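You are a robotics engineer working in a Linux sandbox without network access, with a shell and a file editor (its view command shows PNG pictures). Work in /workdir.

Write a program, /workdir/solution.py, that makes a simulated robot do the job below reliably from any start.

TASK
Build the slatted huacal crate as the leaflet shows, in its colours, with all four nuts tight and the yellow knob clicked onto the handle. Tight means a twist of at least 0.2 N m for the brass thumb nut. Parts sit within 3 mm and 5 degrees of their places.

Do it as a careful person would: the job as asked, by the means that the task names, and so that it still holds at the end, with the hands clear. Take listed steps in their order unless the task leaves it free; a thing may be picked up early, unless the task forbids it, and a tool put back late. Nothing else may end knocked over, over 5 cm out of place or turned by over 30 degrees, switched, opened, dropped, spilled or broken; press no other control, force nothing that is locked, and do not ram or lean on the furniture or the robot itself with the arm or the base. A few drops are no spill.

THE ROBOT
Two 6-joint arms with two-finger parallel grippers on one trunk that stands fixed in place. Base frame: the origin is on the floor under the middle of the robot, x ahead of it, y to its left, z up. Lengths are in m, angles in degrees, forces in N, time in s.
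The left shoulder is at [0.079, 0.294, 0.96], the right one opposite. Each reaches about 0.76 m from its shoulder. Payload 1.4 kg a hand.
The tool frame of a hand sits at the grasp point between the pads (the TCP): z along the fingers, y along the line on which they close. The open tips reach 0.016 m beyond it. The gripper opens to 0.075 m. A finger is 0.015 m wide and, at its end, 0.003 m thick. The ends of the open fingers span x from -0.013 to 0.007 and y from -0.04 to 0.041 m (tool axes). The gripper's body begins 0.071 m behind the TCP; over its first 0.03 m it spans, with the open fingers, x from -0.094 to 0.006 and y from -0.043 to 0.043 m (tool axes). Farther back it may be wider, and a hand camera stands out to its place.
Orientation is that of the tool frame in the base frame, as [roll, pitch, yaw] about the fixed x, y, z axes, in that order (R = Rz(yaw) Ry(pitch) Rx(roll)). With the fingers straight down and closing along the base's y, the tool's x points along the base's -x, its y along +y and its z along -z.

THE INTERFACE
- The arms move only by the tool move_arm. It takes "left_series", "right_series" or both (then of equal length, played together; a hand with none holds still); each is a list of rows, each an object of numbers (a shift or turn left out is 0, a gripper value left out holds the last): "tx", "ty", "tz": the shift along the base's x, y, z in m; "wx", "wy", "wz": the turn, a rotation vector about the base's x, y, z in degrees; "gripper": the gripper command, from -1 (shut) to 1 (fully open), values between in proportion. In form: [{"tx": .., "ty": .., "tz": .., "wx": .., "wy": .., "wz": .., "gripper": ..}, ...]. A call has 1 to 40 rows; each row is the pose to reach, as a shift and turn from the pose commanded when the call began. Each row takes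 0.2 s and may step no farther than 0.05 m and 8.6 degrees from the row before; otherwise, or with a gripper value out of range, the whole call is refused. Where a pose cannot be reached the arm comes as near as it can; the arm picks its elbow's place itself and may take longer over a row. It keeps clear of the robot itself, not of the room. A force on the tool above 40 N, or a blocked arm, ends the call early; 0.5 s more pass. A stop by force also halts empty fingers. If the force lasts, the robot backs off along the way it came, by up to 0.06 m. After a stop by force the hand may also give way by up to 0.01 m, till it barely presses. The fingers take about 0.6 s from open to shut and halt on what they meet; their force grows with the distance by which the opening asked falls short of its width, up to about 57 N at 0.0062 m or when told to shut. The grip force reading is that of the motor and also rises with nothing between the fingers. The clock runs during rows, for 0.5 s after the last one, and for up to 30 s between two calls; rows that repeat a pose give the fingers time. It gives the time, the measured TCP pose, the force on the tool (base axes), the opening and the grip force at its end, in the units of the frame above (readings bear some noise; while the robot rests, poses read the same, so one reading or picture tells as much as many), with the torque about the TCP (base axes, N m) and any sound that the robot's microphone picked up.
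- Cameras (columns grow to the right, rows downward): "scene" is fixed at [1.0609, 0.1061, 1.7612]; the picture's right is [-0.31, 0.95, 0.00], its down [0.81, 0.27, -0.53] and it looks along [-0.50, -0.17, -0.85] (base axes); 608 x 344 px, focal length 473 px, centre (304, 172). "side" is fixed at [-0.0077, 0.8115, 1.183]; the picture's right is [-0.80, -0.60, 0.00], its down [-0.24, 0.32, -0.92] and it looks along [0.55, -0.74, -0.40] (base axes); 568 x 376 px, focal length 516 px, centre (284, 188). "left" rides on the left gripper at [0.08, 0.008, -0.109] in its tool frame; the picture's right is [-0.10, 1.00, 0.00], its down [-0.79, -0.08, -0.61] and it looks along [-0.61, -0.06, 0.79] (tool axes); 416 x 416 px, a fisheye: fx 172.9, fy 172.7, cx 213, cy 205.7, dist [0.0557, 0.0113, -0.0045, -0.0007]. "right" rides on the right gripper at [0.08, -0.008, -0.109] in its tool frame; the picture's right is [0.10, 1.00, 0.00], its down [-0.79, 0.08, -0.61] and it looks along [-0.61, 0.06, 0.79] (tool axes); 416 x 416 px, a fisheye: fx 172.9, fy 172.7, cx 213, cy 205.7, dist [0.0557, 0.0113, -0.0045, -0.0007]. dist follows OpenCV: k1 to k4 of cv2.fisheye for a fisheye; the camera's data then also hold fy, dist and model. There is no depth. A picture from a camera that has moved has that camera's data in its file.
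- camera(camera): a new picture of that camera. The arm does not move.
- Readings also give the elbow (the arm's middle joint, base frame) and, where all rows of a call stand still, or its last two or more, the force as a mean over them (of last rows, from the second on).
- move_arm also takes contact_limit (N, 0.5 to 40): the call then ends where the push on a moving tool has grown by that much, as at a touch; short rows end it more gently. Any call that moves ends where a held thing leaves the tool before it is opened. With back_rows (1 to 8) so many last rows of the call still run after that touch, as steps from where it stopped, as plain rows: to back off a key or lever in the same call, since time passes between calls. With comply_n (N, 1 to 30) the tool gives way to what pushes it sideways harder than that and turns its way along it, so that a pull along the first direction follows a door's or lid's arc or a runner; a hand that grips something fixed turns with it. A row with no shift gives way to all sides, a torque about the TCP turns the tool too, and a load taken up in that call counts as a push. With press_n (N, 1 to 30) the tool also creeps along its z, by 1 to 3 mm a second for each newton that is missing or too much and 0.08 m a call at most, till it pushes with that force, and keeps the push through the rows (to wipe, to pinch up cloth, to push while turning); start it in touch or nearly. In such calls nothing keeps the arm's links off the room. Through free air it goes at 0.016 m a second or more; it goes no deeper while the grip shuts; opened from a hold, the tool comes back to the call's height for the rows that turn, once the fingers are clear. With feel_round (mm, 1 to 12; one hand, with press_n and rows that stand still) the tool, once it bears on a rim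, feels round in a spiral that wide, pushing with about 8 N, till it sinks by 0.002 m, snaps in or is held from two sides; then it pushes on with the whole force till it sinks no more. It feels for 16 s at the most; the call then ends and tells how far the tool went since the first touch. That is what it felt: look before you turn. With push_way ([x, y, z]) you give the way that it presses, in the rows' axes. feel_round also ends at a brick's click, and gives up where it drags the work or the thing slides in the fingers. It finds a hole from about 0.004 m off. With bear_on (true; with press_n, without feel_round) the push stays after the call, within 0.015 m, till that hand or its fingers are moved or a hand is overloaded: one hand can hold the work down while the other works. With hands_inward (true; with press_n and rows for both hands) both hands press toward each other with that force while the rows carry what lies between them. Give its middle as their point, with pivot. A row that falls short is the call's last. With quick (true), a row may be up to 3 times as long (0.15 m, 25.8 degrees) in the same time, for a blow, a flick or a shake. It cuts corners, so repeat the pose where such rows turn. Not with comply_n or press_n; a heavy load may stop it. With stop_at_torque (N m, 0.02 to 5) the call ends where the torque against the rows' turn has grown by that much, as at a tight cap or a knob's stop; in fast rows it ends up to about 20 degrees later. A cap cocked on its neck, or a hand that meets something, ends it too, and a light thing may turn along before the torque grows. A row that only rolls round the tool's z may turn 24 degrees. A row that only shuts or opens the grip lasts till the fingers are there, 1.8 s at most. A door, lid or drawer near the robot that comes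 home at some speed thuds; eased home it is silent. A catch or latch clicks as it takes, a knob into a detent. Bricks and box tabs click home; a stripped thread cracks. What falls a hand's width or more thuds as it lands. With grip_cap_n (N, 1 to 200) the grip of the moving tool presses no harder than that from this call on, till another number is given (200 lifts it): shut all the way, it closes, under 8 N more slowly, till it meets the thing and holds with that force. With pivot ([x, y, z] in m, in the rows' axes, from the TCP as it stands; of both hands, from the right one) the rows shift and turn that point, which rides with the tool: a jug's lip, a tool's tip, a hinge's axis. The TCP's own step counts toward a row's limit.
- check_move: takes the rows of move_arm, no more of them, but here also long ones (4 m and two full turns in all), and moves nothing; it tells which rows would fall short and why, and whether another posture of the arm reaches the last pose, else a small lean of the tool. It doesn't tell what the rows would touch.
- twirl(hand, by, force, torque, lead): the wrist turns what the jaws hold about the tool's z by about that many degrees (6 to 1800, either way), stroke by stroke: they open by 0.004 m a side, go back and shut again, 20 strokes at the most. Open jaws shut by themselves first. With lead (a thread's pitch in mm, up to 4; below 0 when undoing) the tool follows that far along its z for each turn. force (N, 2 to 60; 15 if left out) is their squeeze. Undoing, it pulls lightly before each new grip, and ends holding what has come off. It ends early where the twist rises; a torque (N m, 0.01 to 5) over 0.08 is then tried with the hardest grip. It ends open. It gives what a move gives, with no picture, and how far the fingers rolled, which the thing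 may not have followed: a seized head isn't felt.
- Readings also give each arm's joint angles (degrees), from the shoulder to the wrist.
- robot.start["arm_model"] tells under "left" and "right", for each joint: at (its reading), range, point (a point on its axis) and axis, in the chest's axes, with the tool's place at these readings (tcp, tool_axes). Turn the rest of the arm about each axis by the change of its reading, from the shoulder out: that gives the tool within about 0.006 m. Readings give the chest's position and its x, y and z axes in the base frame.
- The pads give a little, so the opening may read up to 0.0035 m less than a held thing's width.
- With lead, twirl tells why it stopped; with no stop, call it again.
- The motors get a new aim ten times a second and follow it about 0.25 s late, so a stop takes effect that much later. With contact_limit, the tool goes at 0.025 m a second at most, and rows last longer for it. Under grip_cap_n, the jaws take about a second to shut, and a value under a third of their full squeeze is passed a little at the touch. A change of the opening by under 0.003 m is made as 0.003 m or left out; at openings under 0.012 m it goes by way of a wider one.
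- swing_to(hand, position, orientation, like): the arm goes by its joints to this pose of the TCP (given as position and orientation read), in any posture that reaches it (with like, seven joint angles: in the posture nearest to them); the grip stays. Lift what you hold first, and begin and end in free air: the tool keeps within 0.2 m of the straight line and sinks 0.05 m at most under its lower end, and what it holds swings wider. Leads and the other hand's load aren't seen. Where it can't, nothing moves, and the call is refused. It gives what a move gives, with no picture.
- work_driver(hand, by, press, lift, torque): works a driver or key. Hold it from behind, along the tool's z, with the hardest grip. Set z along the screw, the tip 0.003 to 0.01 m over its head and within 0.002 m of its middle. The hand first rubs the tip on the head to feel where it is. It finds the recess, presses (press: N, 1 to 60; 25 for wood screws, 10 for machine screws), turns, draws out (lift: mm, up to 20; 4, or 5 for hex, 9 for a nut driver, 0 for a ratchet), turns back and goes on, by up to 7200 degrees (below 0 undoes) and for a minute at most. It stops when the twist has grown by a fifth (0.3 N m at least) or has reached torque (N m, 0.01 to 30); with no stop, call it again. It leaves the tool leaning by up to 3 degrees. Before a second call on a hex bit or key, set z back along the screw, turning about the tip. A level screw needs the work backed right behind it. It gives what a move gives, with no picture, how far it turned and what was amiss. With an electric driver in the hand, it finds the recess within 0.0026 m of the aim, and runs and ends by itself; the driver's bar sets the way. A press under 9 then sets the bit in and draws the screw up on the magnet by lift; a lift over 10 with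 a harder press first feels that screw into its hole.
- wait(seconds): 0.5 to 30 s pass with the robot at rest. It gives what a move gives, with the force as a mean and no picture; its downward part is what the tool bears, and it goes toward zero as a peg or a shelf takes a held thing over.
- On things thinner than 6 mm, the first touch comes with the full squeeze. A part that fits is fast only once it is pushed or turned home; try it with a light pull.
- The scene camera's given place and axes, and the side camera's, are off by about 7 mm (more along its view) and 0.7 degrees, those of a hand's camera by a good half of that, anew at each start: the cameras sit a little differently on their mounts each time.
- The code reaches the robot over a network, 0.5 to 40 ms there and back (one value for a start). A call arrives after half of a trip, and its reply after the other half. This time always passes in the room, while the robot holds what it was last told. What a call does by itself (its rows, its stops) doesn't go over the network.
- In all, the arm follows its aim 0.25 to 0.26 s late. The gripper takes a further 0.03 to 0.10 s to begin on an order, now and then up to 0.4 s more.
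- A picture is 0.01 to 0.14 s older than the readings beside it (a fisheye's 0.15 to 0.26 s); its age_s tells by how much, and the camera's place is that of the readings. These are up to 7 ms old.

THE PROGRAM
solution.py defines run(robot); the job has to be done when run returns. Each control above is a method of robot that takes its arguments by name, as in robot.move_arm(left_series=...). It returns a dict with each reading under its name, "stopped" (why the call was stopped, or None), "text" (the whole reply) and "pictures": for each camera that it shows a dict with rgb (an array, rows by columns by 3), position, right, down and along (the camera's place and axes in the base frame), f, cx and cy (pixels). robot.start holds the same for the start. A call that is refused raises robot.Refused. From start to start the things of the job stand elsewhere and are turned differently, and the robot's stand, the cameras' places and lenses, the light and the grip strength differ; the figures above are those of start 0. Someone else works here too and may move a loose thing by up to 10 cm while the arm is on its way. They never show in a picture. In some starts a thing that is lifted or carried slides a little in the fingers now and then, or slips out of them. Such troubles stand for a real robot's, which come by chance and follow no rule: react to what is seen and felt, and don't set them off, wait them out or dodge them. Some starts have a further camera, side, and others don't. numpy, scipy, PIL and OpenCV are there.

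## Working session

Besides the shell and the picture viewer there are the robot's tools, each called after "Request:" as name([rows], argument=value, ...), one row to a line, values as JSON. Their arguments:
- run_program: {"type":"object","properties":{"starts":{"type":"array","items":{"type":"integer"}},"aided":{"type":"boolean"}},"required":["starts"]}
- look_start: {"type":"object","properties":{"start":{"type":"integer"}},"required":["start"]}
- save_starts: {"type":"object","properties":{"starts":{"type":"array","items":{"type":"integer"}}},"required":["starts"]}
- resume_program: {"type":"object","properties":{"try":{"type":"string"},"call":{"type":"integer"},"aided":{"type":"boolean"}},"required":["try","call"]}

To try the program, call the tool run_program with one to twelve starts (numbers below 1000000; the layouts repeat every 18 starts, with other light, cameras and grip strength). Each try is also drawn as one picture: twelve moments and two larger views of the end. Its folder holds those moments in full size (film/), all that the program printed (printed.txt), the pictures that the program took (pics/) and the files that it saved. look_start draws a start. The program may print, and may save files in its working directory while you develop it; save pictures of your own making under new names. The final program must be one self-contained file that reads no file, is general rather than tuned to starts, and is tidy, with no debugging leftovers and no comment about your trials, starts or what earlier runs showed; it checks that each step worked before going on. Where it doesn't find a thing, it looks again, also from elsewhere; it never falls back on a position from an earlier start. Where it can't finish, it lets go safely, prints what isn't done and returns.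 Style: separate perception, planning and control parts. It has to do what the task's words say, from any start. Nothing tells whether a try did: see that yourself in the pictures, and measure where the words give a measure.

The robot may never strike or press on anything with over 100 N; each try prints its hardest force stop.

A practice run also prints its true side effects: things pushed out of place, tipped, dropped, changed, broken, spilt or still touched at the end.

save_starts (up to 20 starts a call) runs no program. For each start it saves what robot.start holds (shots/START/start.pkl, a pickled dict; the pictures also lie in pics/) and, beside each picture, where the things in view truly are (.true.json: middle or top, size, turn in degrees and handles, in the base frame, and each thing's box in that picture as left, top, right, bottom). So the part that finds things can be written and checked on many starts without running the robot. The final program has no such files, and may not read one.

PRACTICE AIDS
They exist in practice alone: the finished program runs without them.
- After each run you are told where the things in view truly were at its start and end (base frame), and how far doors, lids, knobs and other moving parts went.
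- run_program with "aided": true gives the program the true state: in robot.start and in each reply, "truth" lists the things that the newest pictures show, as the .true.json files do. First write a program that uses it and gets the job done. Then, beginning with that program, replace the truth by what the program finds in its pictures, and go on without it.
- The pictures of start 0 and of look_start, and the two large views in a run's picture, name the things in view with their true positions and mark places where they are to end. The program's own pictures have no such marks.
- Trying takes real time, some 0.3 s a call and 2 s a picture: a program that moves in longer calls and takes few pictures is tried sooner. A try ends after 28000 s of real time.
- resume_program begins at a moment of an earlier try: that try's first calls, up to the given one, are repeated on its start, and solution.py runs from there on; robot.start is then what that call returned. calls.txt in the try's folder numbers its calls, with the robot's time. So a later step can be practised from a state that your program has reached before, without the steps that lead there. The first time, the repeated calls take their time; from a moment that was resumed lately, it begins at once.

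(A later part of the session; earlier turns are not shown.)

```bash
cd /workdir && cat src/j_job.py exp/base.py exp/run.py exp/e9.py exp/e6.py; cat tmp/dev.py tmp/mock.py
```

```text
# --------------------------------------------------------------------------------------
# The job
# --------------------------------------------------------------------------------------

SURVEY = (((0.33, 0.45, 0.95), 75, 10), ((0.52, 0.50, 0.93), 15, 35), ((0.55, 0.27, 0.93), 10, 35),
          ((0.48, 0.08, 0.95), -25, 28), ((0.32, 0.08, 0.95), -85, 10), ((0.36, 0.28, 0.93), -50, 5), PARK)


def take_shots(hands, poses):
    shots = []
    for hand in hands:
        for spec in poses:
            T = mirrored(hand, *spec)
            hand.follow([*hand.model.swing(hand.tool, T, 0.04), T], opening=0)
            shots.append(Shot(hand))
    return shots


def survey(hands):
    """Look over the table from above; calibrate both arms and map the parts."""
    shots = take_shots(hands, SURVEY)
    rough = [(shot, slats) for shot in shots for slats in [rough_slats(shot.view)] if slats]
    Calibration(hands, [shot for shot, _ in rough]).by_edges([slats for _, slats in rough], (7, 6, 4, 3, 2, 1.5))
    calibration = Calibration(hands, shots)
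    for shot, T in zip(shots, calibration.cameras(calibration.errors)):
        shot.view.pose = T
        shot.found = find(shot.view, KIT)
    for gate in (0, 0.02, 0.01):
        calibration.by_pairs(gate)
    bodies = [body.may_slide(0.01, 0.05) for body in merge_findings(shots)]
    calibration.by_edges([[b for b in bodies if norm(b.position - shot.view.pose[:3, 3]) < 0.5] for shot in shots], (6, 4, 3, 2, 1.5))
    return Scene(bodies, *table_maps([shot.view for shot in shots], bodies))


def area_of(states, outline, margin):
    area = np.zeros(MAP_SIZE, np.uint8)
    for points in placed(np.asarray(states), outline):
        cv2.fillConvexPoly(area, cv2.convexHull(np.column_stack(cells(points)[::-1]).astype(np.int32)), 1)
    return cv2.dilate(area, disc(margin)) > 0


class Job:
    """Decides on the next step from what is known to be done."""

    def __init__(self, hands, scene):
        self.hands, self.scene, self.worker = hands, scene, Worker(hands, scene)
        near_edge = MAP_CORNER[0] + MAP_CELL * scene.table[:, cells((0, 0))[1]].argmax()
        self.station = np.array([max(0.37, near_edge + 0.08), 0.0, math.pi / 2])

    def usual_takers(self, body):
        grasps, change = GRASPS[body.kind], np.eye(4)
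        if body.kind == 'rest':
            grasps, change = GRASPS['rod'], inv(body.pose) @ self.scene.of_kind('rod')[0].pose
        return [(hand, change @ grasps.poses[g], grasps.widths[g]) for hand in self.hands for g in np.argsort(grasps.costs)[:4]]

    def shift(self, body, wanted, reserved, ledges=()):
        """Move a part to a better spot; False if there is no way to."""
        relay = plan_relay(self.scene, self.hands, body, wanted, reserved, ledges)
        if relay:
            hand, grasp, spot = relay
            self.worker.pick(hand, body, grasp)
            self.worker.put(hand, spot)
            return True
        drag = plan_finger_drag(self.scene, self.hands, body) if body.kind in LAYERS else None
        if drag:
            self.worker.drag(drag[0], body, *drag[1:])
        return bool(drag)

    def bring_floor(self):
        """Clear one part out of the floor's way, or pull the floor nearer to its station. False once it is there."""
        scene, state = self.scene, state_of(self.scene.crate.pose)
        pull, passed = None, [state]
        if station_miss(state, self.station) > 1:
            for strokes in plan_floor_strokes(scene, self.hands, self.station)[:40]:
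                pull = plan_post_pull(scene, self.hands, *strokes[0])
                if pull:
                    passed = np.vstack([states for _, _, states in strokes])
                    break
            else:
                raise Setback('the floor is out of reach')
        around = area_of([self.station], DECK_OUTLINE, 0.02)
        in_the_way = around | area_of(passed, DECK_OUTLINE, 0.003)
        reserved = area_of(np.vstack([passed, np.linspace(state, self.station, 8)]), DECK_OUTLINE, 0.045)
        blockers = [b for b in scene.loose if in_the_way[cells(apply(b.pose, b.shape.edges[:, :3]))].any()]
        blockers = [next((rest for rest in scene.of_kind('rest') if lies_on(b, rest)), b) for b in blockers]
        for body in sorted(dict.fromkeys(blockers), key=lambda b: (b.kind != 'rest', b.position[0])):
            if self.shift(body, self.usual_takers(body), reserved):
                return True
            log('  cannot shift', body.kind)  # dev
        if pull:
            self.worker.pull_floor(*pull, np.r_[strokes[0][1], 0], strokes[0][2][-1])
        return bool(pull)

    def fetch(self, kind, options, ledges=()):
        """Pick up a part for the cheapest of the options (cost, hand, grasp, place) and return hand and place.

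        Where none can be had so, bring one nearer and return None."""
        scene, grasps = self.scene, GRASPS[kind]
        bodies = scene.of_kind(kind)
        if not bodies or not options:
            raise Setback(f'there is no {kind} part to be had')
        costs = {(hand, body): pick_costs(hand, scene, body) for hand in self.hands for body in bodies}
        _, body, (_, hand, grasp, place) = min(((o[0] + costs[o[1], b][o[2]], b, o) for o in options for b in bodies), key=lambda c: c[0])
        if np.isfinite(costs[hand, body][grasp]):
            self.worker.pick(hand, body, grasp)
            return hand, place
        best = sorted(options, key=lambda o: o[0] + grasps.costs[o[2]])
        wanted = [(h, grasps.poses[g], grasps.widths[g]) for hand in self.hands for _, h, g, _ in [o for o in best if o[1] is hand][:6]]
        reserved = area_of([state_of(scene.crate.pose)], DECK_OUTLINE, 0.02)
        for body in sorted(bodies, key=lambda b: min(hand.model.distance(b.position) for hand in self.hands)):
            if self.shift(body, wanted, reserved, ledges):
                return None
        raise Setback(f'no {kind} part is within reach')

    def add_slat(self, kind, places):
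        crate, grasps, room = self.scene.crate, GRASPS[kind], Room(self.scene)
        options = [(lowest_release(hand.model, room, crate.pose @ place, grasps.poses[g], grasps.widths[g])[1], hand, g, place)
                   for hand in self.hands for place in places for g in np.flatnonzero(grasps.costs < 0.8)]
        taken = self.fetch(kind, [option for option in options if np.isfinite(option[0])])
        if taken:
            self.worker.thread(*taken)

    def add_rod(self):
        crate, grasps = self.scene.crate, GRASPS['rod']
        options = [(sliding_cost(hand.model, crate.pose @ seat, 'rod', inv(T), ROD_L + 0.01) + 3 * grasps.costs[g], hand, g, seat)
                   for hand in self.hands for seat in ROD_SEATS for g, T in enumerate(grasps.poses) if grasps.costs[g] < 0.1
                   and (crate.pose @ seat)[1, 0] * hand.model.sign < 0]
        taken = self.fetch('rod', [option for option in options if np.isfinite(option[0])])
        if taken:
            self.worker.insert_rod(*taken)

    def add_knob(self, rod_seat):
        crate, grasps = self.scene.crate, GRASPS['knob']
        hand, helper = self.hands[::1 if (crate.pose @ rod_seat)[1, 0] > 0 else -1]
        options = [(sliding_cost(hand.model, crate.pose @ rod_seat @ KNOB_SEAT, 'knob', round_hold(T), SPIGOT + 0.03), hand, g, None)
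                   for g, T in enumerate(grasps.poses) if round_hold(T)[2, 0] < -0.3]
        if self.fetch('knob', [option for option in options if np.isfinite(option[0])]):
            self.worker.click_on(hand, helper, rod_seat, GRASPS['rod'].poses[-1])
            return hand, helper

    def step(self):
        """Do the next thing that the job needs. False when nothing is left."""
        crate = self.scene.crate
        if not crate.parts and self.bring_floor():
            return True
        for layer, kind in enumerate(LAYERS):
            places = crate.free(slat_places(layer))
            if places:
                self.add_slat(kind, places + [T @ HALF_TURN for T in places])
                return True
        return False

import pickle, time, os
np.set_printoptions(precision=4, suppress=True, linewidth=170)
class Rec:
    """development recorder"""
    def __init__(self, robot):
        self._r=robot; self.start=robot.start; self.Refused=robot.Refused; self.n=0
        self.f=open('log.pkl','wb'); self._put('start',{},robot.start)
    def _put(self,name,kw,r):
        r=dict(r); r['pictures']={c:dict({k:v for k,v in p.items() if k!='rgb'},png=cv2.imencode('.png',p['rgb'])[1]) for c,p in r.get('pictures',{}).items()}
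        pickle.dump((self.n,name,kw,r),self.f); self.f.flush()
    def __getattr__(self,name):
        fn=getattr(self._r,name)
        def call(**kw):
            r=fn(**kw); self.n+=1; self._put(name,kw,r); return r
        return call

_logf=open('dev.txt','w')
def log(*a): print(*a,file=_logf); _logf.flush()

import traceback, glob
def dump_state(job, robot):
    sc = job.scene; B = sc.bodies
    d = dict(hands=[dict(errors=h.model.errors, drift=h.model.drift, lag=h.lag, mount=h.mount, aim=h.aim, reading={k: v for k, v in h.reading.items() if k != 'pictures'},
                         load=[(B.index(b), T) for b, T in h.load]) for h in job.hands],
             bodies=[(b.kind, b.pose) for b in B], parts=sc.crate.parts, table=np.packbits(sc.table), clutter=np.packbits(sc.clutter),
             away=[h.side for h in job.worker.away],
             extra={k: v for k, v in vars(job).items() if k not in ('hands', 'scene', 'worker')})
    pickle.dump(d, open('state_%d.pkl' % robot.n, 'wb'))
def load_state(robot, path):
    d = pickle.load(open(path, 'rb')); hands = []
    un = lambda a: np.unpackbits(a).reshape(MAP_SIZE) > 0
    sc = Scene([Body(k, T) for k, T in d['bodies']], un(d['table']), un(d['clutter']))
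    for k, T in d['parts']: sc.crate.add(k, T)
    for side, s in zip(('left', 'right'), d['hands']):
        h = Hand.__new__(Hand); h.robot, h.side, h.model = robot, side, ArmModel(side)
        h.model.set_errors(s['errors']); h.model.drift = s['drift']; h.lag, h.mount, h.aim, h.reading = s['lag'], s['mount'], s['aim'], s['reading']
        h.load = [(sc.bodies[i], T) for i, T in s['load']]; hands.append(h)
    job = Job(hands, sc); job.worker.away = [h for h in hands if h.side in d['away']]
    vars(job).update(d['extra'])
    return job
def resumed(robot):
    if not RESUME or robot.start['time_s'] < 1: return None
    s = os.path.basename(os.getcwd()).split('_start')[-1].split('_')[0]
    for run_, n in RESUME:
        if run_.split('_start')[-1].split('_')[0] == s or len(RESUME) == 1:
            robot.n = n
            return load_state(robot, '/workdir/runs/%s/state_%d.pkl' % (run_, n))
def run(robot):
    robot = Rec(robot)
    job = resumed(robot)
    if job is None:
        hands = [Hand(robot, s) for s in ('left', 'right')]
        job = Job(hands, survey(hands))
        log('missing', job.scene.missing(), 'station', job.station)
    bad = 0
    for k in range(STEPS):
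        dump_state(job, robot); log('== step', k, 'call', robot.n, 'cpu', round(time.process_time()))
        try:
            if not job.step(): break
        except Setback as e:
            log('SETBACK', e); print('setback', robot.n, e); bad += 1
            if bad > MAXBAD or any(h.load for h in job.hands): break
        except Exception:
            log(traceback.format_exc()); print(traceback.format_exc()[-600:]); break
    dump_state(job, robot); log('== end call', robot.n)
    print('parts', len(job.scene.crate.parts), 'calls', robot.n)
def run(robot):
    global RESUME
    RESUME=[('011_start9',729),('011_start0',728)]
    robot=Rec(robot); job=resumed(robot); sc=job.scene; W=job.worker; left,right=job.hands; crate=sc.crate
    g=GRASPS['nut']; todo=list(NUT_SEATS)
    own=lambda seat:max(job.hands,key=lambda h:len(plan_stroke(h.model,crate,seat,NUT_GRIP))-100*h.model.distance(apply(crate.pose,seat[:3,3])))
    while todo:
        options=[]
        for h in job.hands:
            for i,seat in enumerate(todo):
                for j,lean in enumerate(LEANS):
                    n=len(plan_stroke(h.model,crate,seat,g.poses[j])) if 18<=lean<=39 else 0
                    if n>=22: options+=[(20/n,h,k,i) for k in range(j,len(g.costs),len(LEANS))]
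        got=job.fetch('nut',options)
        if not got: continue
        h,i=got; seat=todo.pop(i); W.start_nut(h,seat); dump_state(job,robot); log('state',robot.n)
        W.run_down(own(seat),seat)
    dump_state(job,robot); log('state',robot.n)
    for h,o in ((left,right),(right,left)):
        W.hold_crate(o); seats=[s for s in NUT_SEATS if own(s) is h]
        for seat in seats+seats[:1]: log(W.tighten(h,seat,o))
        W.release_crate(o); sc.look(o,crate)
    dump_state(job,robot); log('state',robot.n); robot.camera(camera='scene')
RESUME=[]; STEPS=40; MAXBAD=4
import pickle, glob, json, sys, time, os
os.environ.setdefault('OPENBLAS_NUM_THREADS','1')
for f in sorted(glob.glob('/workdir/src/[a-z]_*.py')): exec(compile(open(f).read(),f,'exec'))
sys.path.insert(0,'/workdir/tmp'); from mont import mont
np.set_printoptions(precision=3,suppress=True,linewidth=170)
def load(run):
    out=[]; f=open(f'/workdir/runs/{run}/log.pkl','rb')
    while True:
        try: out.append(pickle.load(f))
        except EOFError: break
    files=sorted(glob.glob(f'/workdir/runs/{run}/pics/*.png')); cams={}
    for p in files: cams.setdefault(p.split('_')[-1][:-4],[]).append(p)
    last=None
    for e in out:
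        n,name,kw,r=e[:4]
        if 'left_position' in r: last=r
        r['last']=last
        for c,p in r.get('pictures',{}).items():
            if 'png' in p: p['rgb']=cv2.imdecode(p['png'],1)
            else: p['file']=cams[c].pop(0); p['rgb']=cv2.imread(p['file'])[...,::-1]
    return out
def rp(r,side): return pose(r[side+'_position'],Rotation.from_euler('xyz',r[side+'_orientation'],degrees=True).as_matrix())
def truth_bodies(s):
    th={}
    for f in glob.glob(f'/workdir/shots/{s%18}/pics/*.true.json'):
        for t in json.load(open(f))['things']: th[(t['name'],tuple(t['centre']))]=t
    out=[]
    for t in th.values():
        k={'huacal':'floor','wooden':'rod'}.get(t['name'].split()[0],t['name'].split()[0]); yaw=t['yaw']-(90 if k=='rod' else 0)
        out.append(Body(k,pose([*t['centre'][:2],TABLE_Z],rot_z(np.radians(yaw)))))
    return out
def draw(view,E,s=3,box=None):
    im=cv2.resize(np.clip(view.rgb[...,::-1],0,255).astype(np.uint8),None,fx=s,fy=s,interpolation=cv2.INTER_CUBIC)
    if E is not None and len(E.owner):
        uv=view.pixels(E.points()); m=np.abs(E.equations()[0]) if hasattr(E,'found') else np.zeros(len(uv))
        for i,p in enumerate(uv):
            ok=(E.found[i] and m[i]<1) if hasattr(E,'found') else True
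            cv2.circle(im,tuple(np.rint(((p+.5)*s-.5)*4).astype(int)),4,(255,0,255) if ok else (0,255,255),-1,cv2.LINE_AA,2)
    if box is not None: im=im[int(box[1]*s):int(box[3]*s),int(box[0]*s):int(box[2]*s)]
    return im
def crude_mask(v):
    dark=(v.rgb.max(2)<75)&(np.ptp(v.rgb,axis=2)<22); dark[:172]=0; dark[:, :90]=0; dark[:,345:]=0
    dark=cv2.morphologyEx(dark.astype(np.uint8),cv2.MORPH_OPEN,np.ones((3,3))); dark[272:,90:345]=1
    v.usable[cv2.dilate(dark,np.ones((5,5)))>0]=0
def log(*a): print(*a)
class _R:
    n=0; start={'time_s':0}
def state(run,n):
    exec(open('/workdir/exp/run.py').read().split('def run(')[0],globals())
    return load_state(_R(),f'/workdir/runs/{run}/state_{n}.pkl')
def view_at(L,n,hand):
    e=[e for e in L if e[0]==n][0]; hand.reading=e[3]['last']
    v=View(e[3]['pictures'][hand.side]); v.pose=hand.tool@hand.mount; hide_gripper(v,hand.tool,hand.opening); return v
def wire(im,v,body,s,box,col):
    p,_,_=edge_points(body,v.pose[:3,3])
    for u in v.pixels(apply(body.pose,p)): cv2.circle(im,tuple(np.rint(((u-box[:2]+.5)*s-.5)*4).astype(int)),5,col,-1,cv2.LINE_AA,2)
exec(open('/workdir/tmp/dev.py').read())
LOG=[]
def log(*a):
    if not str(a[0]).startswith('    '): LOG.append(a)
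class MH(Hand):
    def __init__(s,side):
        s.side=side; s.model=ArmModel(side); s.load=[]; s.lag=np.zeros(6); s.reading={'time_s':0,'stopped':None}; s.w=0; s.aim=None; s.robot=None
    def _read_pose(s): return s.aim
    opening=property(lambda s:s.w)
    def _send(s,aims,opening=None,**kw):
        for a in aims:
            if s.model.chain.margin(s.model.chain.inverse(a))<-.1: LOG.append(('LIMIT',np.degrees(s.model.chain.inverse(a)).round()))
        s.aim=aims[-1]; s.reading['time_s']+=len(aims)*.2+.5; s.carry(s.load)
        if opening is not None: s.w=opening or (getattr(s,'next_w',0) if 'grip_cap_n' in kw else 0)
        return True
class MW(Worker):
    def pick(s,hand,body,g): hand.next_w=GRASPS[body.kind].widths[g]-.002; super().pick(hand,body,g)
    def pull_floor(s,hand,*a): hand.next_w=.006; super().pull_floor(hand,*a)
Scene.look=lambda s,h,f=None:None
def scene_of(s):
    d=pickle.load(open('/workdir/tmp/scenes.pkl','rb'))[s]; H=[MH('left'),MH('right')]
    for h,e in zip(H,d['errors']): h.model.set_errors(e); h.aim=h._nominal(mirrored(h,*PARK))
    return Scene([Body(k,T) for k,T in d['bodies']],d['table'],d['other']),H
def brief(a):
    if a[0]=='pick': return '%s:%s(%d,%d)'%(a[1][0],a[2],a[5]*1e3,a[6])
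    if a[0]=='put': return '>%.2f,%.2f'%tuple(a[3][:2])
    if a[0]=='pull': return 'PULL%s%d'%(a[1][0],np.linalg.norm(a[3])*100)
    if a[0]=='drag': return 'DRAG%s-%s%d'%(a[1][0],a[2],np.linalg.norm(a[4])*100)
    if a[0]=='thread': return '#'
    return ' '.join(map(str,a))
if __name__=='__main__':
    exec(open('/workdir/tmp/lay.py').read().split("if __name__")[0].split('\n',1)[1]); ims=[]
    for s in map(int,sys.argv[1:]):
        sc,H=scene_of(s); J=Job(H,sc); J.worker=MW(H,sc); LOG.clear(); t=time.time(); ims.append(plan_img(sc.bodies)); shown=False
        try:
            for k in range(60):
                if not J.step(): break
                if sc.crate.parts and not shown: ims.append(plan_img(sc.bodies)); shown=True
        except Setback as e: LOG.append(('SETBACK',e))
        if not shown: ims.append(plan_img(sc.bodies))
        ims.append(plan_img(sc.bodies))
        print(s,'cpu %.0f robot %.0f'%(time.time()-t,sum(h.reading['time_s'] for h in H)),' '.join(map(brief,LOG)))
    mont(ims,'/workdir/tmp/a.png',3,.8)
```

```bash
cd /workdir && cat src/d_vision.py
```

```text
# --------------------------------------------------------------------------------------
# Perception: cameras and fitting shapes to pictures
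# --------------------------------------------------------------------------------------

LUMA = np.array([0.299, 0.587, 0.114], np.float32)


class View:
    """One picture, its lens, and the camera's pose as given and as found."""

    def __init__(self, picture):
        self.rgb = np.asarray(picture['rgb'], np.float32)
        self.focal = np.array([picture['f'], picture.get('fy', picture['f'])])
        self.centre = np.array([picture['cx'], picture['cy']]) - 0.5
        self.dist = np.asarray(picture['dist']) if picture.get('model') == 'fisheye' else None
        u, _, vt = np.linalg.svd(np.column_stack([picture['right'], picture['down'], picture['along']]))
        self.given = pose(picture['position'], u @ vt)
        self.pose = self.given.copy()
        h, w = self.rgb.shape[:2]
        self.usable = np.zeros((h, w), np.uint8)
        self.usable[3:-3, 3:-3] = 1
        if self.dist is not None:
            v, u = np.mgrid[:h, :w]
            self.usable[np.hypot(u - self.centre[0], v - self.centre[1]) > 0.485 * w] = 0
        self._balance()

    def _balance(self):
        """Take out brightness and colour cast: the table top gets its nominal colour."""
        x, y = np.mgrid[0.25:0.8:0.01, -0.65:0.65:0.01].reshape(2, -1)
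        uv = self.pixels(np.column_stack([x, y, np.full(len(x), TABLE_Z)]))
        colours = self.sample(uv)[self.sees(uv)]
        r, g, b = colours.T
        colours = colours[(g > 1.1 * r) & (b > 0.78 * g) & (b < 1.08 * g) & (g > 45)]
        gain = COLOUR['table'] / np.median(colours, 0) if len(colours) > 30 else np.ones(3)
        self.ceiling = float(252 * gain.min())
        self.rgb = np.minimum(self.rgb * gain.astype(np.float32), self.ceiling)

    def _bend(self, theta):
        return theta * np.polyval(np.r_[self.dist[::-1], 1.0], theta * theta)

    def project(self, p):
        """Pixels of points given in the camera's frame."""
        if self.dist is None:
            return self.centre + self.focal * p[..., :2] / np.maximum(p[..., 2:], 1e-3)
        r = np.hypot(p[..., :1], p[..., 1:2]) + 1e-12
        return self.centre + self.focal * p[..., :2] * (self._bend(np.minimum(np.arctan2(r, p[..., 2:]), 1.5)) / r)

    def pixels(self, points):
        return self.project(apply(inv(self.pose), points))

    def slopes(self, p):
        """Pixels, and how they move with the points (camera's frame)."""
        uv = self.project(p)
        return uv, np.stack([(self.project(p + 1e-5 * e) - uv) / 1e-5 for e in np.eye(3)], -1)

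    def rays(self, uv):
        """Directions in the base frame."""
        xy = (np.asarray(uv, float) - self.centre) / self.focal
        if self.dist is None:
            d = unit(np.concatenate([xy, np.ones_like(xy[..., :1])], -1))
        else:
            r = norm(xy, axis=-1, keepdims=True) + 1e-12
            grid = np.linspace(0, 1.5, 600)
            theta = np.interp(r, self._bend(grid), grid)
            d = np.concatenate([xy / r * np.sin(theta), np.cos(theta)], -1)
        return d @ self.pose[:3, :3].T

    def on_plane(self, uv, z):
        d = self.rays(uv)
        return self.pose[:3, 3] + d * ((z - self.pose[2, 3]) / np.minimum(d[..., 2:], -1e-3))

    def sees(self, uv):
        h, w = self.usable.shape
        ij = np.rint(uv).astype(int)
        return self.usable[np.clip(ij[..., 1], 0, h - 1), np.clip(ij[..., 0], 0, w - 1)] > 0

    def sample(self, uv, image=None):
        image = self.rgb if image is None else image
        if not uv.size:
            return np.zeros(uv.shape[:-1] + image.shape[2:], np.float32)
        grid = np.asarray(uv, np.float32).reshape(uv.shape[0], -1, 2)
        values = cv2.remap(image, grid, None, cv2.INTER_LINEAR, borderMode=cv2.BORDER_REPLICATE)
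        return values.reshape(uv.shape[:-1] + image.shape[2:])


class Body:
    """A part and where it is believed to be. Its freedoms are given in its own axes."""

    def __init__(self, kind, T, shape=None):
        self.kind, self.shape, self.pose = kind, shape or SHAPES[kind], T
        self.doubt = np.zeros(6)

    def may_slide(self, distance, angle):
        self.doubt = np.array([distance, distance, 0.0, 0.0, 0.0, 0.0 if self.kind in ROUND else angle])
        return self

    @property
    def position(self):
        return self.pose[:3, 3]


def cast(origin, rays, bodies):
    """What each ray meets first: distance, a number for the face, the colour expected, the body."""
    n = len(rays)
    depth = (TABLE_Z - origin[2]) / np.minimum(rays[:, 2], -1e-3)
    face, owner = np.zeros(n, int), np.full(n, -1)
    colour = np.tile(np.array(COLOUR['table'], float), (n, 1))
    number = 0
    for index, body in enumerate(bodies):
        R, towards = body.pose[:3, :3], body.position - origin
        near = np.flatnonzero(towards @ towards - np.maximum(rays @ towards, 0) ** 2 < (body.shape.radius + 0.003) ** 2)
        if not len(near):
            continue
        o, d = -towards @ R, rays[near] @ R
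        d[d == 0] = 1e-9

        def enter(hit, t, normal, side, paint):
            hit = hit & (t > 0) & (t < depth[near])
            i = near[hit]
            depth[i], face[i], owner[i] = t[hit], number + side[hit], index
            colour[i] = np.outer(0.55 + 0.45 * np.maximum(normal[hit] @ R[2], 0), paint)

        for centre, half, paint in body.shape.boxes:
            middle, spread = (centre - o) / d, half / np.abs(d)
            side = (middle - spread).argmax(1)
            t = (middle - spread).max(1)
            number += 4
            enter(t < (middle + spread).min(1), t, -np.eye(3)[side] * np.sign(d), side, paint)
        for centre, axis, radius, half, paint, _ in body.shape.cylinders:
            oa, da = (o - centre) @ axis, d @ axis
            op, dp = o - centre - oa * axis, d - np.outer(da, axis)
            a, b = 1 - da * da + 1e-12, dp @ op
            square = b * b - a * (op @ op - radius ** 2)
            root = np.sqrt(np.maximum(square, 0))
            wall, cap = (-b - root) / a, -oa / da - half / np.abs(da)
            t, side = np.maximum(wall, cap), (cap > wall).astype(int)
            normal = np.where(side[:, None], -np.outer(np.sign(da), axis), (op + t[:, None] * dp) / radius)
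            number += 4
            enter((square > 0) & (t < np.minimum((root - b) / a, -oa / da + half / np.abs(da))), t, normal, side, paint)
        for centre, axis, radius in body.shape.holes:
            offset = o + depth[near, None] * d - centre
            i = near[(owner[near] == index) & (np.abs(offset @ axis) < 1e-4) & ((offset ** 2).sum(1) < radius ** 2)]
            number += 1
            face[i] = -number
            colour[i] *= 0.25
    return depth, face, colour, owner


def edge_points(body, eye):
    """Points (body's frame), tangents and kinds of the edges that face a camera at eye."""
    eye = apply(inv(body.pose), eye)
    e = body.shape.edges
    sight = unit(eye - e[:, :3])
    facing = np.maximum((sight * e[:, 6:9]).sum(1), (sight * e[:, 9:12]).sum(1))
    e = e[facing > np.where(e[:, 12] == EDGE, 0.05, 0.25)]
    points, tangents, kinds = [e[:, :3]], [e[:, 3:6]], [e[:, 12]]
    for centre, axis, radius, half, _, count in body.shape.cylinders:
        out = eye - centre - ((eye - centre) @ axis) * axis
        c = radius / norm(out)
        if c < 0.8:
            along = centre + np.outer((2 * np.arange(count) + 1 - count) * half / count, axis)
            for side in (1, -1):
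                points.append(along + radius * (c * unit(out) + side * math.sqrt(1 - c * c) * np.cross(axis, unit(out))))
                tangents.append(np.tile(axis, (count, 1)))
                kinds.append(np.full(count, EDGE))
    return np.vstack(points), np.vstack(tangents), np.concatenate(kinds).astype(int)


class Edges:
    """The edge points of some bodies that one view should show, and where it does show them."""

    def __init__(self, view, bodies, others=()):
        self.view, self.bodies = view, bodies
        eye = view.pose[:3, 3]
        parts = [edge_points(b, eye) for b in bodies]
        self.owner = np.concatenate([np.full(len(p[0]), i) for i, p in enumerate(parts)])
        self.local, self.tangent, self.kind = (np.concatenate([p[k] for p in parts]) for k in range(3))
        self._keep(view.sees(view.pixels(self.points())))
        uv, normal = self._in_picture()
        probes = uv[:, None] + np.array([0, -0.7, 0.7, -2.8, 2.8])[:, None] * normal[:, None]
        depth, face, colour, owner = cast(eye, view.rays(probes).reshape(-1, 3), list(bodies) + list(others))
        depth, face, colour, owner = depth.reshape(-1, 5), face.reshape(-1, 5), colour.reshape(-1, 5, 3), owner.reshape(-1, 5)
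        self.outer = owner[:, 1] != owner[:, 2]
        self.before, self.after = np.minimum(colour[:, 1], view.ceiling), np.minimum(colour[:, 2], view.ceiling)
        crowded = (face[:, 1] != face[:, 3]) | (face[:, 2] != face[:, 4])
        self.weight = np.where(self.kind == HOLE, 1.5, np.where(crowded, 0.35, 1.0))
        distance = norm(self.points() - eye, axis=1)
        contrast = norm(self.after - self.before, axis=1)
        self._keep((depth[:, 0] > distance - 0.0015) & (depth[:, 1:3].min(1) > distance - 0.008)
                   & ((contrast > 25) | (self.kind == GROOVE)) & view.sees(probes[:, 3]) & view.sees(probes[:, 4]))

    def _keep(self, chosen):
        for name in ('owner', 'local', 'tangent', 'kind', 'before', 'after', 'weight', 'outer'):
            if hasattr(self, name):
                setattr(self, name, getattr(self, name)[chosen])

    def _turned(self, vectors):
        return np.einsum('nij,nj->ni', np.array([b.pose[:3, :3] for b in self.bodies])[self.owner], vectors)

    def points(self):
        return self._turned(self.local) + np.array([b.position for b in self.bodies])[self.owner]

    def _in_picture(self):
        points = self.points()
        uv = self.view.pixels(points)
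        along = unit(self.view.pixels(points + 1e-4 * self._turned(self.tangent)) - uv)
        return uv, along[:, ::-1] * (-1, 1)

    def search(self, reach):
        """Look up to reach pixels to each side of every point for the expected change of colour."""
        uv, self.normal = self._in_picture()
        self.target, self.found = uv, np.zeros(len(uv), bool)
        if not len(uv):
            return
        offsets = np.arange(-math.ceil(reach) - 2.5, math.ceil(reach) + 2.6, 0.5)
        line = uv[:, None] + offsets[:, None] * self.normal[:, None]
        aside = 0.7 * (self.normal[:, ::-1] * (1, -1))[:, None]
        profile = sum(self.view.sample(line + k * aside) for k in (-1, 0, 1)) / 3
        change = self.after - self.before
        size = norm(change, axis=1, keepdims=True) + 1e-6
        step = profile[:, 5:-3] - profile[:, 3:-5] + 0.5 * (profile[:, 6:-2] - profile[:, 2:-6])
        response = (step * (change / size)[:, None]).sum(2) / (1.2 * size)
        luma = profile @ LUMA
        valley = (np.minimum(luma[:, :-8] + luma[:, 1:-7], luma[:, 8:] + luma[:, 7:-1]) / 2
                  - (luma[:, 3:-5] + 2 * luma[:, 4:-4] + luma[:, 5:-3]) / 4)
        groove = self.kind == GROOVE
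        response[groove] = valley[groove] / 60
        offsets = offsets[5:-5]
        middle = response[:, 1:-1]
        peak = (middle >= response[:, :-2]) & (middle > response[:, 2:]) & self.view.sees(line[:, 5:-5])
        score = np.where(peak & (middle > 0.2), np.minimum(middle, 1.0) * np.exp(-0.7 * (offsets / reach) ** 2), 0)
        best, rows = score.argmax(1), np.arange(len(uv))
        a, b, c = (response[rows, best + k] for k in range(3))
        shift = offsets[best] + 0.25 * (a - c) / np.minimum(a - 2 * b + c, -1e-6)
        self.found = score[rows, best] > 0
        self.target = uv + np.where(self.found, shift, 0)[:, None] * self.normal

    def equations(self):
        """Misfits in pixels, and their slopes by the camera's and the owner's own six freedoms."""
        view, T = self.view, self.view.pose
        p = apply(inv(T), self.points())
        uv, slopes = view.slopes(p)
        g = np.einsum('ni,nij->nj', self.normal, slopes)
        turns = np.array([b.pose[:3, :3] for b in self.bodies])[self.owner]
        h = np.einsum('nj,nji->ni', g @ T[:3, :3].T, turns)
        misfit = ((uv - self.target) * self.normal).sum(1)
        return misfit, np.hstack([-g, np.cross(g, p), h, np.cross(self.local, h)])

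    def agreement(self, tolerance=1.0):
        """For each body: how many of its points fit, and how many should be seen."""
        good = self.found & (np.abs(self.equations()[0]) < tolerance)
        return (np.bincount(self.owner, good, len(self.bodies)), np.bincount(self.owner, None, len(self.bodies)))


class Outline(Edges):
    """Only the outline: brass in the shade of the hand shows nothing within it."""

    def __init__(self, view, bodies, others=()):
        super().__init__(view, bodies, others)
        self._keep(self.outer)


def own_step(A, B):
    """The step in A's own axes that takes it to B."""
    return difference(np.eye(4), inv(A) @ B)


def fit_views(views, shown, camera_spread, reaches, others=(), edge_type=Edges):
    """Move the cameras (within their covariance) and the bodies (within their doubts) till the edges meet the pictures."""
    bodies = list(dict.fromkeys(body for group in shown for body in group))
    movers = list(views) + bodies
    priors = [m.pose.copy() for m in movers]
    spread = block_diag(camera_spread, *(np.diag(b.doubt ** 2) for b in bodies))
    free = np.flatnonzero(np.diag(spread) > 0)
    stiffness = np.linalg.inv(spread[np.ix_(free, free)])
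    for round_, reach in enumerate(reaches):
        if round_ in (0, len(reaches) - 2):
            edges = [edge_type(view, group, others) for view, group in zip(views, shown)]
        for e in edges:
            e.search(reach)
        for scale in (0.6 * reach, 0.35 * reach, 0.3 * reach):
            information, pull = np.zeros_like(spread), np.zeros(len(spread))
            for k, e in enumerate(edges):
                misfit, slopes = e.equations()
                weight = e.found * e.weight / (1 + (misfit / scale) ** 2) ** 2 / 0.7 ** 2
                for i, body in enumerate(e.bodies):
                    own = e.owner == i
                    at = (6 * np.array([[k], [movers.index(body)]]) + np.arange(6)).ravel()
                    information[np.ix_(at, at)] += slopes[own].T @ (slopes[own] * weight[own, None])
                    pull[at] += slopes[own].T @ (weight * misfit)[own]
            strayed = np.concatenate([own_step(p, m.pose) for p, m in zip(priors, movers)])[free]
            step = np.zeros(len(spread))
            step[free] = -np.linalg.solve(information[np.ix_(free, free)] + stiffness, pull[free] + stiffness @ strayed)
            for mover, s in zip(movers, step.reshape(-1, 6)):
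                mover.pose = mover.pose @ pose(s[:3], rot(s[3:]))
    return edges


def fit(view, bodies, camera_doubt=(0, 0), reaches=(5, 3, 2, 1.5), others=(), edge_type=Edges):
    """The same for one view, whose camera is in doubt by a distance and an angle."""
    return fit_views([view], [bodies], np.diag(np.repeat(camera_doubt, 3) ** 2.0), reaches, others, edge_type)[0]


# --------------------------------------------------------------------------------------
# Perception: the hand in its own camera
# --------------------------------------------------------------------------------------

# A finger's outline (mm, from its pad): down its back, round the tip, up its inner edge.
FINGER_OUTLINE = np.array([(7.9, 19.0, -44.9), (8.0, 11.0, -26.3), (7.8, 6.3, -14.4), (7.6, 2.8, 6.2), (7.7, 1.7, 11.2),
                           (6.3, 0.8, 14.0), (4.3, 0.3, 15.1), (-5.0, 0.1, 14.8), (-18.0, -0.1, -1.3),
                           (-55.9, 2.4, -44.2)]) / 1000
FINGER_ROOT = np.array([(-90, 2, -62), (8, 3, -66), (9, 23.5, -66), (9, 23.5, -56)]) / 1000


def fingers(points, opening):
    """The points of one finger, on both fingers."""
    return [(points + (0, opening / 2, 0)) * (1, side, 1) for side in (1, -1)]


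class FingerEdges(Edges):
    """The dark fingers against whatever lies behind them."""

    def __init__(self, view, bodies, others=()):
        self.view, self.bodies = view, bodies
        edges = bodies[0].shape.edges
        self.local, self.tangent, self.kind = edges[:, :3], edges[:, 3:6], edges[:, 12].astype(int)
        self.owner, self.weight = np.zeros(len(edges), int), np.ones(len(edges))
        self.before, self.after = np.full((len(edges), 3), 45.0), np.full((len(edges), 3), 95.0)


def camera_mount(view, tool, opening):
    """The camera's true pose on the hand, from where its picture shows the open fingers."""
    shape = Shape()
    for outline, order in zip(fingers(FINGER_OUTLINE, opening), (1, -1)):
        for a, b in zip(outline[::order], outline[::order][1:]):
            shape.line(a, b, (UP, UP), spacing=0.0015)
    hand = Body('fingers', tool, shape.done())
    fit(view, [hand], (0.003, 0.005), (9, 7, 5, 3, 2, 1.5), edge_type=FingerEdges)
    return inv(tool) @ view.pose


def hide_gripper(view, tool, opening):
    """Mark the part of a hand camera's picture that the gripper covers."""
    mask = np.zeros_like(view.usable)
    palm = [(0.008, y, -0.054) for y in np.linspace(-0.045, 0.045, 7)] + [(0.03, 0.07, -0.16), (0.03, -0.07, -0.16)]
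    for outline in fingers(np.vstack([FINGER_OUTLINE, FINGER_ROOT]), opening) + [np.array(palm)]:
        cv2.fillPoly(mask, [np.rint(view.pixels(apply(tool, outline))).astype(np.int32)], 1)
    view.usable[cv2.dilate(mask, np.ones((5, 5))) > 0] = 0
```

```bash
cd /workdir && cat src/e_detect.py; ls runs; du -sh runs; df -h /workdir | tail -1; nproc; free -g
```

```text
# --------------------------------------------------------------------------------------
# Perception: finding parts by their colours
# --------------------------------------------------------------------------------------

# A typical colour, and the spread of log(R/G), log(B/G) and log(brightness) about it.
TINT = {'table': ((98, 128, 121), (0.07, 0.05, 0.3)), 'wood': ((208, 184, 124), (0.06, 0.08, 0.19)),
        'red': ((198, 76, 73), (0.24, 0.1, 0.24)), 'white': ((236, 246, 236), (0.06, 0.06, 0.16)),
        'green': ((84, 166, 92), (0.13, 0.15, 0.24)), 'blue': ((37, 64, 106), (0.12, 0.14, 0.45)),
        'rod': ((126, 88, 58), (0.09, 0.1, 0.28)), 'yellow': ((152, 131, 46), (0.1, 0.25, 0.45))}
CELL = 0.003


def tint_shares(view):
    """For each tint, how far each pixel belongs to it."""
    def features(rgb):
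        c = np.log(rgb + np.float32(8))
        return c[..., 0] - c[..., 1], c[..., 2] - c[..., 1], np.log(rgb.sum(-1) / 3 + 1)

    if not hasattr(view, 'tints'):
        seen, likeness = features(view.rgb), {}
        for name, (colour, spreads) in TINT.items():
            plain, bright = (features(np.minimum(np.float32(colour) * k, view.ceiling)) for k in (1.0, 1.25))
            lows, highs = np.minimum(plain, bright), np.maximum(plain, bright)
            highs[2] = plain[2]
            likeness[name] = np.exp(-0.5 * sum(((f - np.clip(f, low, high)) / np.float32(spread)) ** 2
                                               for f, low, high, spread in zip(seen, lows, highs, spreads)))
        total = sum(likeness.values()) + np.float32(0.004)
        view.tints = {name: value / total for name, value in likeness.items()}
    return view.tints


def grid(xs, ys):
    return [(x, y) for x in xs for y in ys]


def stencil(kind):
    """A lying part's tint and height, points that should show that tint, and points around that should not."""
    if kind == 'floor':
        x, y = POST_X + DECK_RIM, POST_Y + DECK_RIM
        inside = grid(np.linspace(0.01 - x, x - 0.01, 8), np.linspace(0.01 - y, y - 0.01, 5))
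        outside = grid(np.linspace(-x, x, 8), (y + 0.012, -y - 0.012)) + grid((x + 0.012, -x - 0.012), np.linspace(-y, y, 6))
        return 'wood', DECK_TOP, inside, outside
    if kind in ROUND:
        ring = np.array([(math.cos(a), math.sin(a)) for a in np.arange(10) * math.pi / 5])
        return 'yellow', NUT_H, 0.008 * ring, 0.024 * ring
    if kind == 'rod':
        end = ROD_L / 2 - 0.007
        inside = grid(np.linspace(-end, end, 14), (0,)) + grid((-end,), (0.007, -0.007))
        outside = grid(np.linspace(0.03 - end, end - 0.04, 6), (0.016, -0.016)) + grid((end, end - 0.01), (0.011, -0.011))
        return 'rod', ROD_Z + 0.002, inside, outside + grid((end + 0.018, -end - 0.022), (0, 0))
    if kind == 'rest':
        end = REST_L / 2 - 0.008
        outside = grid(np.linspace(-end, end, 6), (0.03, -0.03)) + grid((end + 0.022, -end - 0.022), (0.014, -0.014))
        return 'wood', 0.008, grid(np.linspace(-end, end, 10), (0.014, -0.014)), outside
    half = POST_Y if kind in ('short', 'blue') else POST_X
    inside = grid(np.linspace(0.01 - half, half - 0.01, 10), (0.004, -0.004)) + grid((half + 0.007, -half - 0.007), (0.005, -0.005))
    sides = (half, half - 0.015, 0.015 - half, -half) if kind == 'blue' else np.linspace(-half, half, 6)
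    outside = grid(sides, (0.021, -0.021)) + grid((half + 0.024, -half - 0.024), (0.005, 0, -0.005))
    return 'wood' if kind == 'short' else kind, SLAT_H, inside, outside


def sightings(view, kind, reach, least=0.45):
    """Rough poses, best first, at which the picture looks like a part of this kind on the table."""
    tint, height, inside, outside = stencil(kind)
    xs, ys = (a[np.abs(a - c) < reach + 0.13]
              for a, c in zip((np.arange(0.05, 0.98, CELL), np.arange(-0.92, 0.92, CELL)), view.pose[:2, 3]))
    x, y = np.meshgrid(xs, ys, indexing='ij')
    uv = view.pixels(np.stack([x, y, np.full(x.shape, TABLE_Z + height)], -1))
    seen = view.sees(uv).astype(np.float32)
    share = view.sample(uv, tint_shares(view)[tint]) * seen
    near = np.hypot(x - view.pose[0, 3], y - view.pose[1, 3]) < reach
    size, stride = (25, 3) if kind == 'floor' else (11, 2) if kind == 'rest' else (5, 1)
    chosen = near & (cv2.blur(share, (size, size)) > (0.3 if kind in ('rod', 'rest') else 0.45))
    centres = np.argwhere(chosen)
    centres = centres[(centres % stride == 0).all(1) & (centres.sum(1) % 2 == 0)]
    if not len(centres):
        return []
    pad = 50
    share, unseen = np.pad(share, pad), np.pad(1 - seen, pad, constant_values=1)
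    spoil, width = (1.2 * share + 0.4 * unseen).ravel(), share.shape[1]
    yaws = np.radians(np.arange(0, 1 if kind in ROUND else 360 if kind == 'rod' else 180, 5))
    places = (centres + pad) @ (width, 1)
    scores = np.zeros((len(yaws), len(centres)))
    for row, yaw in zip(scores, yaws):
        a, b = (np.rint(np.array(p) @ rot_z(yaw)[:2, :2].T / CELL).astype(int) @ (width, 1) for p in (inside, outside))
        row[:] = (share.ravel()[places + a[:, None]] + 0.3 * unseen.ravel()[places + a[:, None]]).mean(0)
        hopeful = row > least
        row[hopeful] -= spoil[places[hopeful] + b[:, None]].mean(0)
    best, found = scores.max(0), []
    room = (0.1, 0.1) if kind == 'floor' else (0.018, 0.018) if kind in ROUND else (0.06, 0.016)
    while best.max() > least and len(found) < KIT[kind] + 4:
        k = best.argmax()
        T = pose((xs[centres[k, 0]], ys[centres[k, 1]], TABLE_Z), rot_z(yaws[scores[:, k].argmax()]))
        found.append(T)
        best[(np.abs((centres - centres[k]) * CELL @ T[:2, :2]) < room).all(1)] = 0
    return found


def looks_right(view, body, others):
    """Whether the body shows its own colour, its holes are dark and, lying loose, it has the table around it."""
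    tint, height, inside, outside = stencil(body.kind)
    eye = view.pose[:3, 3]

    def visible(points, owner):
        uv = view.pixels(apply(body.pose, points))
        return uv[view.sees(uv) & (cast(eye, view.rays(uv), [body] + others)[3] == owner)]

    def level(points, z):
        return np.column_stack([points, np.full(len(points), z)])

    def mean(uv, image, default):
        return view.sample(uv, image).mean() if len(uv) else default

    shares, luma = tint_shares(view), view.rgb @ LUMA
    own = visible(level(inside, height), 0)
    if len(own) < 0.4 * len(inside) or mean(own, shares[tint], 0) < 0.5:
        return False
    if mean(visible(level(1.15 * np.array(outside), 0), -1), shares['table'], 1) < 0.35:
        return False
    holes = [centre for centre, axis, _ in body.shape.holes if axis[2]]
    if body.kind == 'knob':
        return mean(visible([(0, 0, KNOB_H + KNOB_CAP_H)], 0), luma, 0) > 0.93 * mean(own, luma, 0)
    return not holes or mean(visible(holes, 0), luma, math.inf) < 0.88 * max(mean(own, luma, 0), 90 * (tint == 'blue'))


def overlap(a, b):
    """Whether two lying parts would take up the same room."""
    if {a.kind, b.kind} == {'rod', 'rest'}:
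        return False
    for one, other in ((a, b), (b, a)):
        points = apply(inv(other.pose) @ one.pose, np.pad(stencil(one.kind)[2], ((0, 0), (0, 1))))
        if (np.abs(points[:, :2]) < np.abs(other.shape.edges[:, :2]).max(0)).all(1).mean() > 0.25:
            return True
    return False


def find(view, kinds, known=(), reach=0.42):
    """The parts of these kinds that lie on the table in this view, apart from the known ones."""
    rated = []
    for kind in kinds:
        for T in sightings(view, kind, reach):
            body = Body(kind, T).may_slide(0.008, 0.08)
            if not any(overlap(body, other) for other in known):
                matched, expected = fit(view, [body], reaches=(6, 3, 2, 1.5), others=known).agreement()
                if matched[0] > max(0.5 * expected[0], 12):
                    rated.append((matched[0] * (matched[0] / expected[0]) ** 2, body))
    found = []
    for _, body in sorted(rated, key=lambda pair: -pair[0]):
        if not any(overlap(body, other) for other in found) and looks_right(view, body, found + list(known)):
            found.append(body)
    return found


def rough_slats(view):
    """The floor and the slats that a view clearly shows, free to follow its camera over the table."""
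    found = []
    for kind in dict.fromkeys(('floor',) + LAYERS):
        for T in sightings(view, kind, 0.35, 0.6)[:KIT[kind]]:
            body = Body(kind, T).may_slide(0.05, 0.15)
            if not any(overlap(body, other) for other in found):
                found.append(body)
    return found
002_start4
003_start0
004_start1
004_start10
004_start3
004_start5
005_start10
005_start19
005_start3
006_start0
006_start1
006_start8
007_start19
008_start0
008_start1
008_start11
008_start14
008_start15
008_start4
008_start6
008_start9
009_start1
009_start9
010_start0
010_start1
010_start11
010_start9
011_start0
011_start1
011_start9
012_start1
012_start9
013_start9
014_start9
015_start9
016_start9
017_start9
018_start9
019_start9
020_start9
1.5G	runs
/dev/vda        252G  3.0G   79G   4% /
2
               total        used        free      shared  buff/cache   available
Mem:               3           0           3           0           0           3
Swap:              0           0           0
```

```bash
cd /workdir && ls start0/pics tmp shots/0/pics; cat tmp/pics.py tmp/calls.py; ls runs/020_start9 | head -30; tail -30 runs/020_start9/dev.txt
```

```text
shots/0/pics:
000_left.json
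000_left.png
000_left.true.json
000_right.json
000_right.png
000_right.true.json
000_scene.json
000_scene.png
000_scene.true.json
000_side.json
000_side.png
000_side.true.json

start0/pics:
000_left.json
000_left.png
000_right.json
000_right.png
000_scene.json
000_scene.png
000_side.json
000_side.png

tmp:
a.png
b.png
ba0.pkl
ba0.py
ba1.pkl
ba1.py
c.png
calls.py
dev.py
e1poses.pkl
err.py
f1.py
f2.py
fake.py
h1.py
k.py
k2.py
k3.py
lay.py
layouts.png
mock.py
mont.py
n1.py
n2.py
n3.py
n4.py
pics.py
rect.py
scene0.png
scene1.png
scenes.pkl
side0.png
side1.png
t1.py
t10.py
t2.py
t3.py
t4.py
t5.py
t6.py
t7.py
t8.py
t9.py
tab.py
thr.sh
z2.py
zoom.py
exec(open('/workdir/tmp/dev.py').read())
run=sys.argv[1]; s=float(sys.argv[2]); cols=int(sys.argv[3]); box=[int(x) for x in sys.argv[4].split(',')] if ',' in sys.argv[4] else None
want=[int(x) for x in sys.argv[5:]]; ims=[]
f=open(f'/workdir/runs/{run}/log.pkl','rb')
while True:
    try: n,name,kw,r=pickle.load(f)
    except EOFError: break
    if n in want and r['pictures']:
        im=cv2.imdecode(list(r['pictures'].values())[0]['png'],1)[...,::-1]
        if box: im=im[box[1]:box[3],box[0]:box[2]]
        im=np.ascontiguousarray(cv2.resize(im,None,fx=s,fy=s,interpolation=cv2.INTER_CUBIC)); cv2.putText(im,str(n),(3,14),0,.5,(0,255,255),1); ims.append(im)
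mont(ims,'/workdir/tmp/a.png',cols,1)
exec(open('/workdir/tmp/dev.py').read())
run,a,b=sys.argv[1],int(sys.argv[2]),int(sys.argv[3])
L=load(run); M={s:ArmModel(s) for s in ('left','right')}
for n,name,kw,r in L:
    if not a<=n<=b or name=='camera' or name=='start': continue
    side='left' if 'left_series' in kw or kw.get('hand')=='left' else 'right'
    rows=kw.get(side+'_series',[{}]); l=rows[-1]
    T=rp(r,side); q=np.degrees(M[side].chain.inverse(T))
    print(n,side[0],len(rows),'cmd',np.array([l.get(k,0)*1e3 for k in('tx','ty','tz')]).round(1),np.array([l.get(k,0) for k in('wx','wy','wz')]).round(1),'pos',(T[:3,3]*1e3).round(1),'q',q.round(1),'F',np.round(r[side+'_force'],0),'w %.1f'%(r[side+'_grip_width']*1e3),'t %.1f'%r['time_s'],r['stopped'] or '', r['text'].split('time_s')[0][:int(sys.argv[4])] if len(sys.argv)>4 else '')
calls.txt
dev.txt
film
film.png
log.pkl
pics
printed.txt
solution.py
state_777.pkl
state_907.pkl
    peck [-2.4  4.4] [-1.9  3.2 17.1] [ 0.3 -1.5  5.4]
    look 1093 [-0.4  0.5 -0.1] 0.18 *flo476/997
      load 3/12 3/12 [ 2.5 -0.1  0.1] [-0. -0.  0.]
    peck [0. 0.] [-0.3  0.3 13.8] [ 0.7 -1.2  4.4]
    peck [1.1 0.6] [ 0.8  1.5 13.9] [ 0.7 -0.2  3. ]
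    peck [-1.1 -0.6] [-1.6 -0.6 13.9] [ 1.2 -0.1  4.1]
    peck [-1.1  0.7] [-1.3  0.7 13.8] [-0.4 -0.7  4.5]
    peck [ 1.1 -0.7] [ 1.3  0.  13.8] [ 0.9 -1.7  4.7]
    peck [-0.  -1.3] [ 0.7 -0.9 13.3] [0.1 0.4 4.1]
    peck [0.  1.3] [ 0.2  0.7 13.5] [-0.2  0.   3.9]
    peck [2.3 1.3] [ 2.   1.8 13.4] [ 0.6 -0.7  3.8]
    peck [-2.3 -1.3] [-2.6 -1.2 13.6] [-0.2  0.5  3.7]
    peck [0.7 2.5] [-0.   2.7 13.7] [0.5 0.  3.2]
    peck [-0.7 -2.5] [-1.1 -2.6 13.8] [ 0.3 -1.6  4.6]
    peck [-2.5  0.7] [-2.8  0.8 13.7] [0.6 0.  2.7]
    peck [ 2.5 -0.7] [ 1.6 -0.  13.8] [ 0.7 -1.8  4.6]
    look 1143 [ 0.2 -0.5 -0.5] 0.16 *flo476/1013
      load 7/12 7/12 [ 4.2 -0.   0.1] [ 0. -0. -0.]
    over [3.8 1.8 4.1]
    look 1146 [-0.2  0.2  0.4] 0.1 *flo461/994
      load 6/12 6/12 [-0.  0. -0.] [0. 0. 0.]
    over [1.8 0.  0.2]
    look 1148 [-0.  -0.2  0.3] 0.06 *flo469/990
      load 7/12 7/12 [ 0. -0. -0.] [-0. -0. -0.]
    over [ 0.5 -0.1  0.5]
    peck [-2.4  4.4] [-1.9  3.2 13.3] [ 2.  -1.9  4.6]
    look 1156 [ 0.3  0.2 -0.4] 0.07 *flo450/976
      load 7/12 7/12 [ 0.5 -0.   0. ] [ 0.  0. -0.]
    peck [0. 0.] [-0.9 -0.7  8.2] [ 0.  -0.6  1.9]
    turned [-0.9  0.3  6.8] [-3.1  4.  -1.4] [-0.07 -0.16  0.03]
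```

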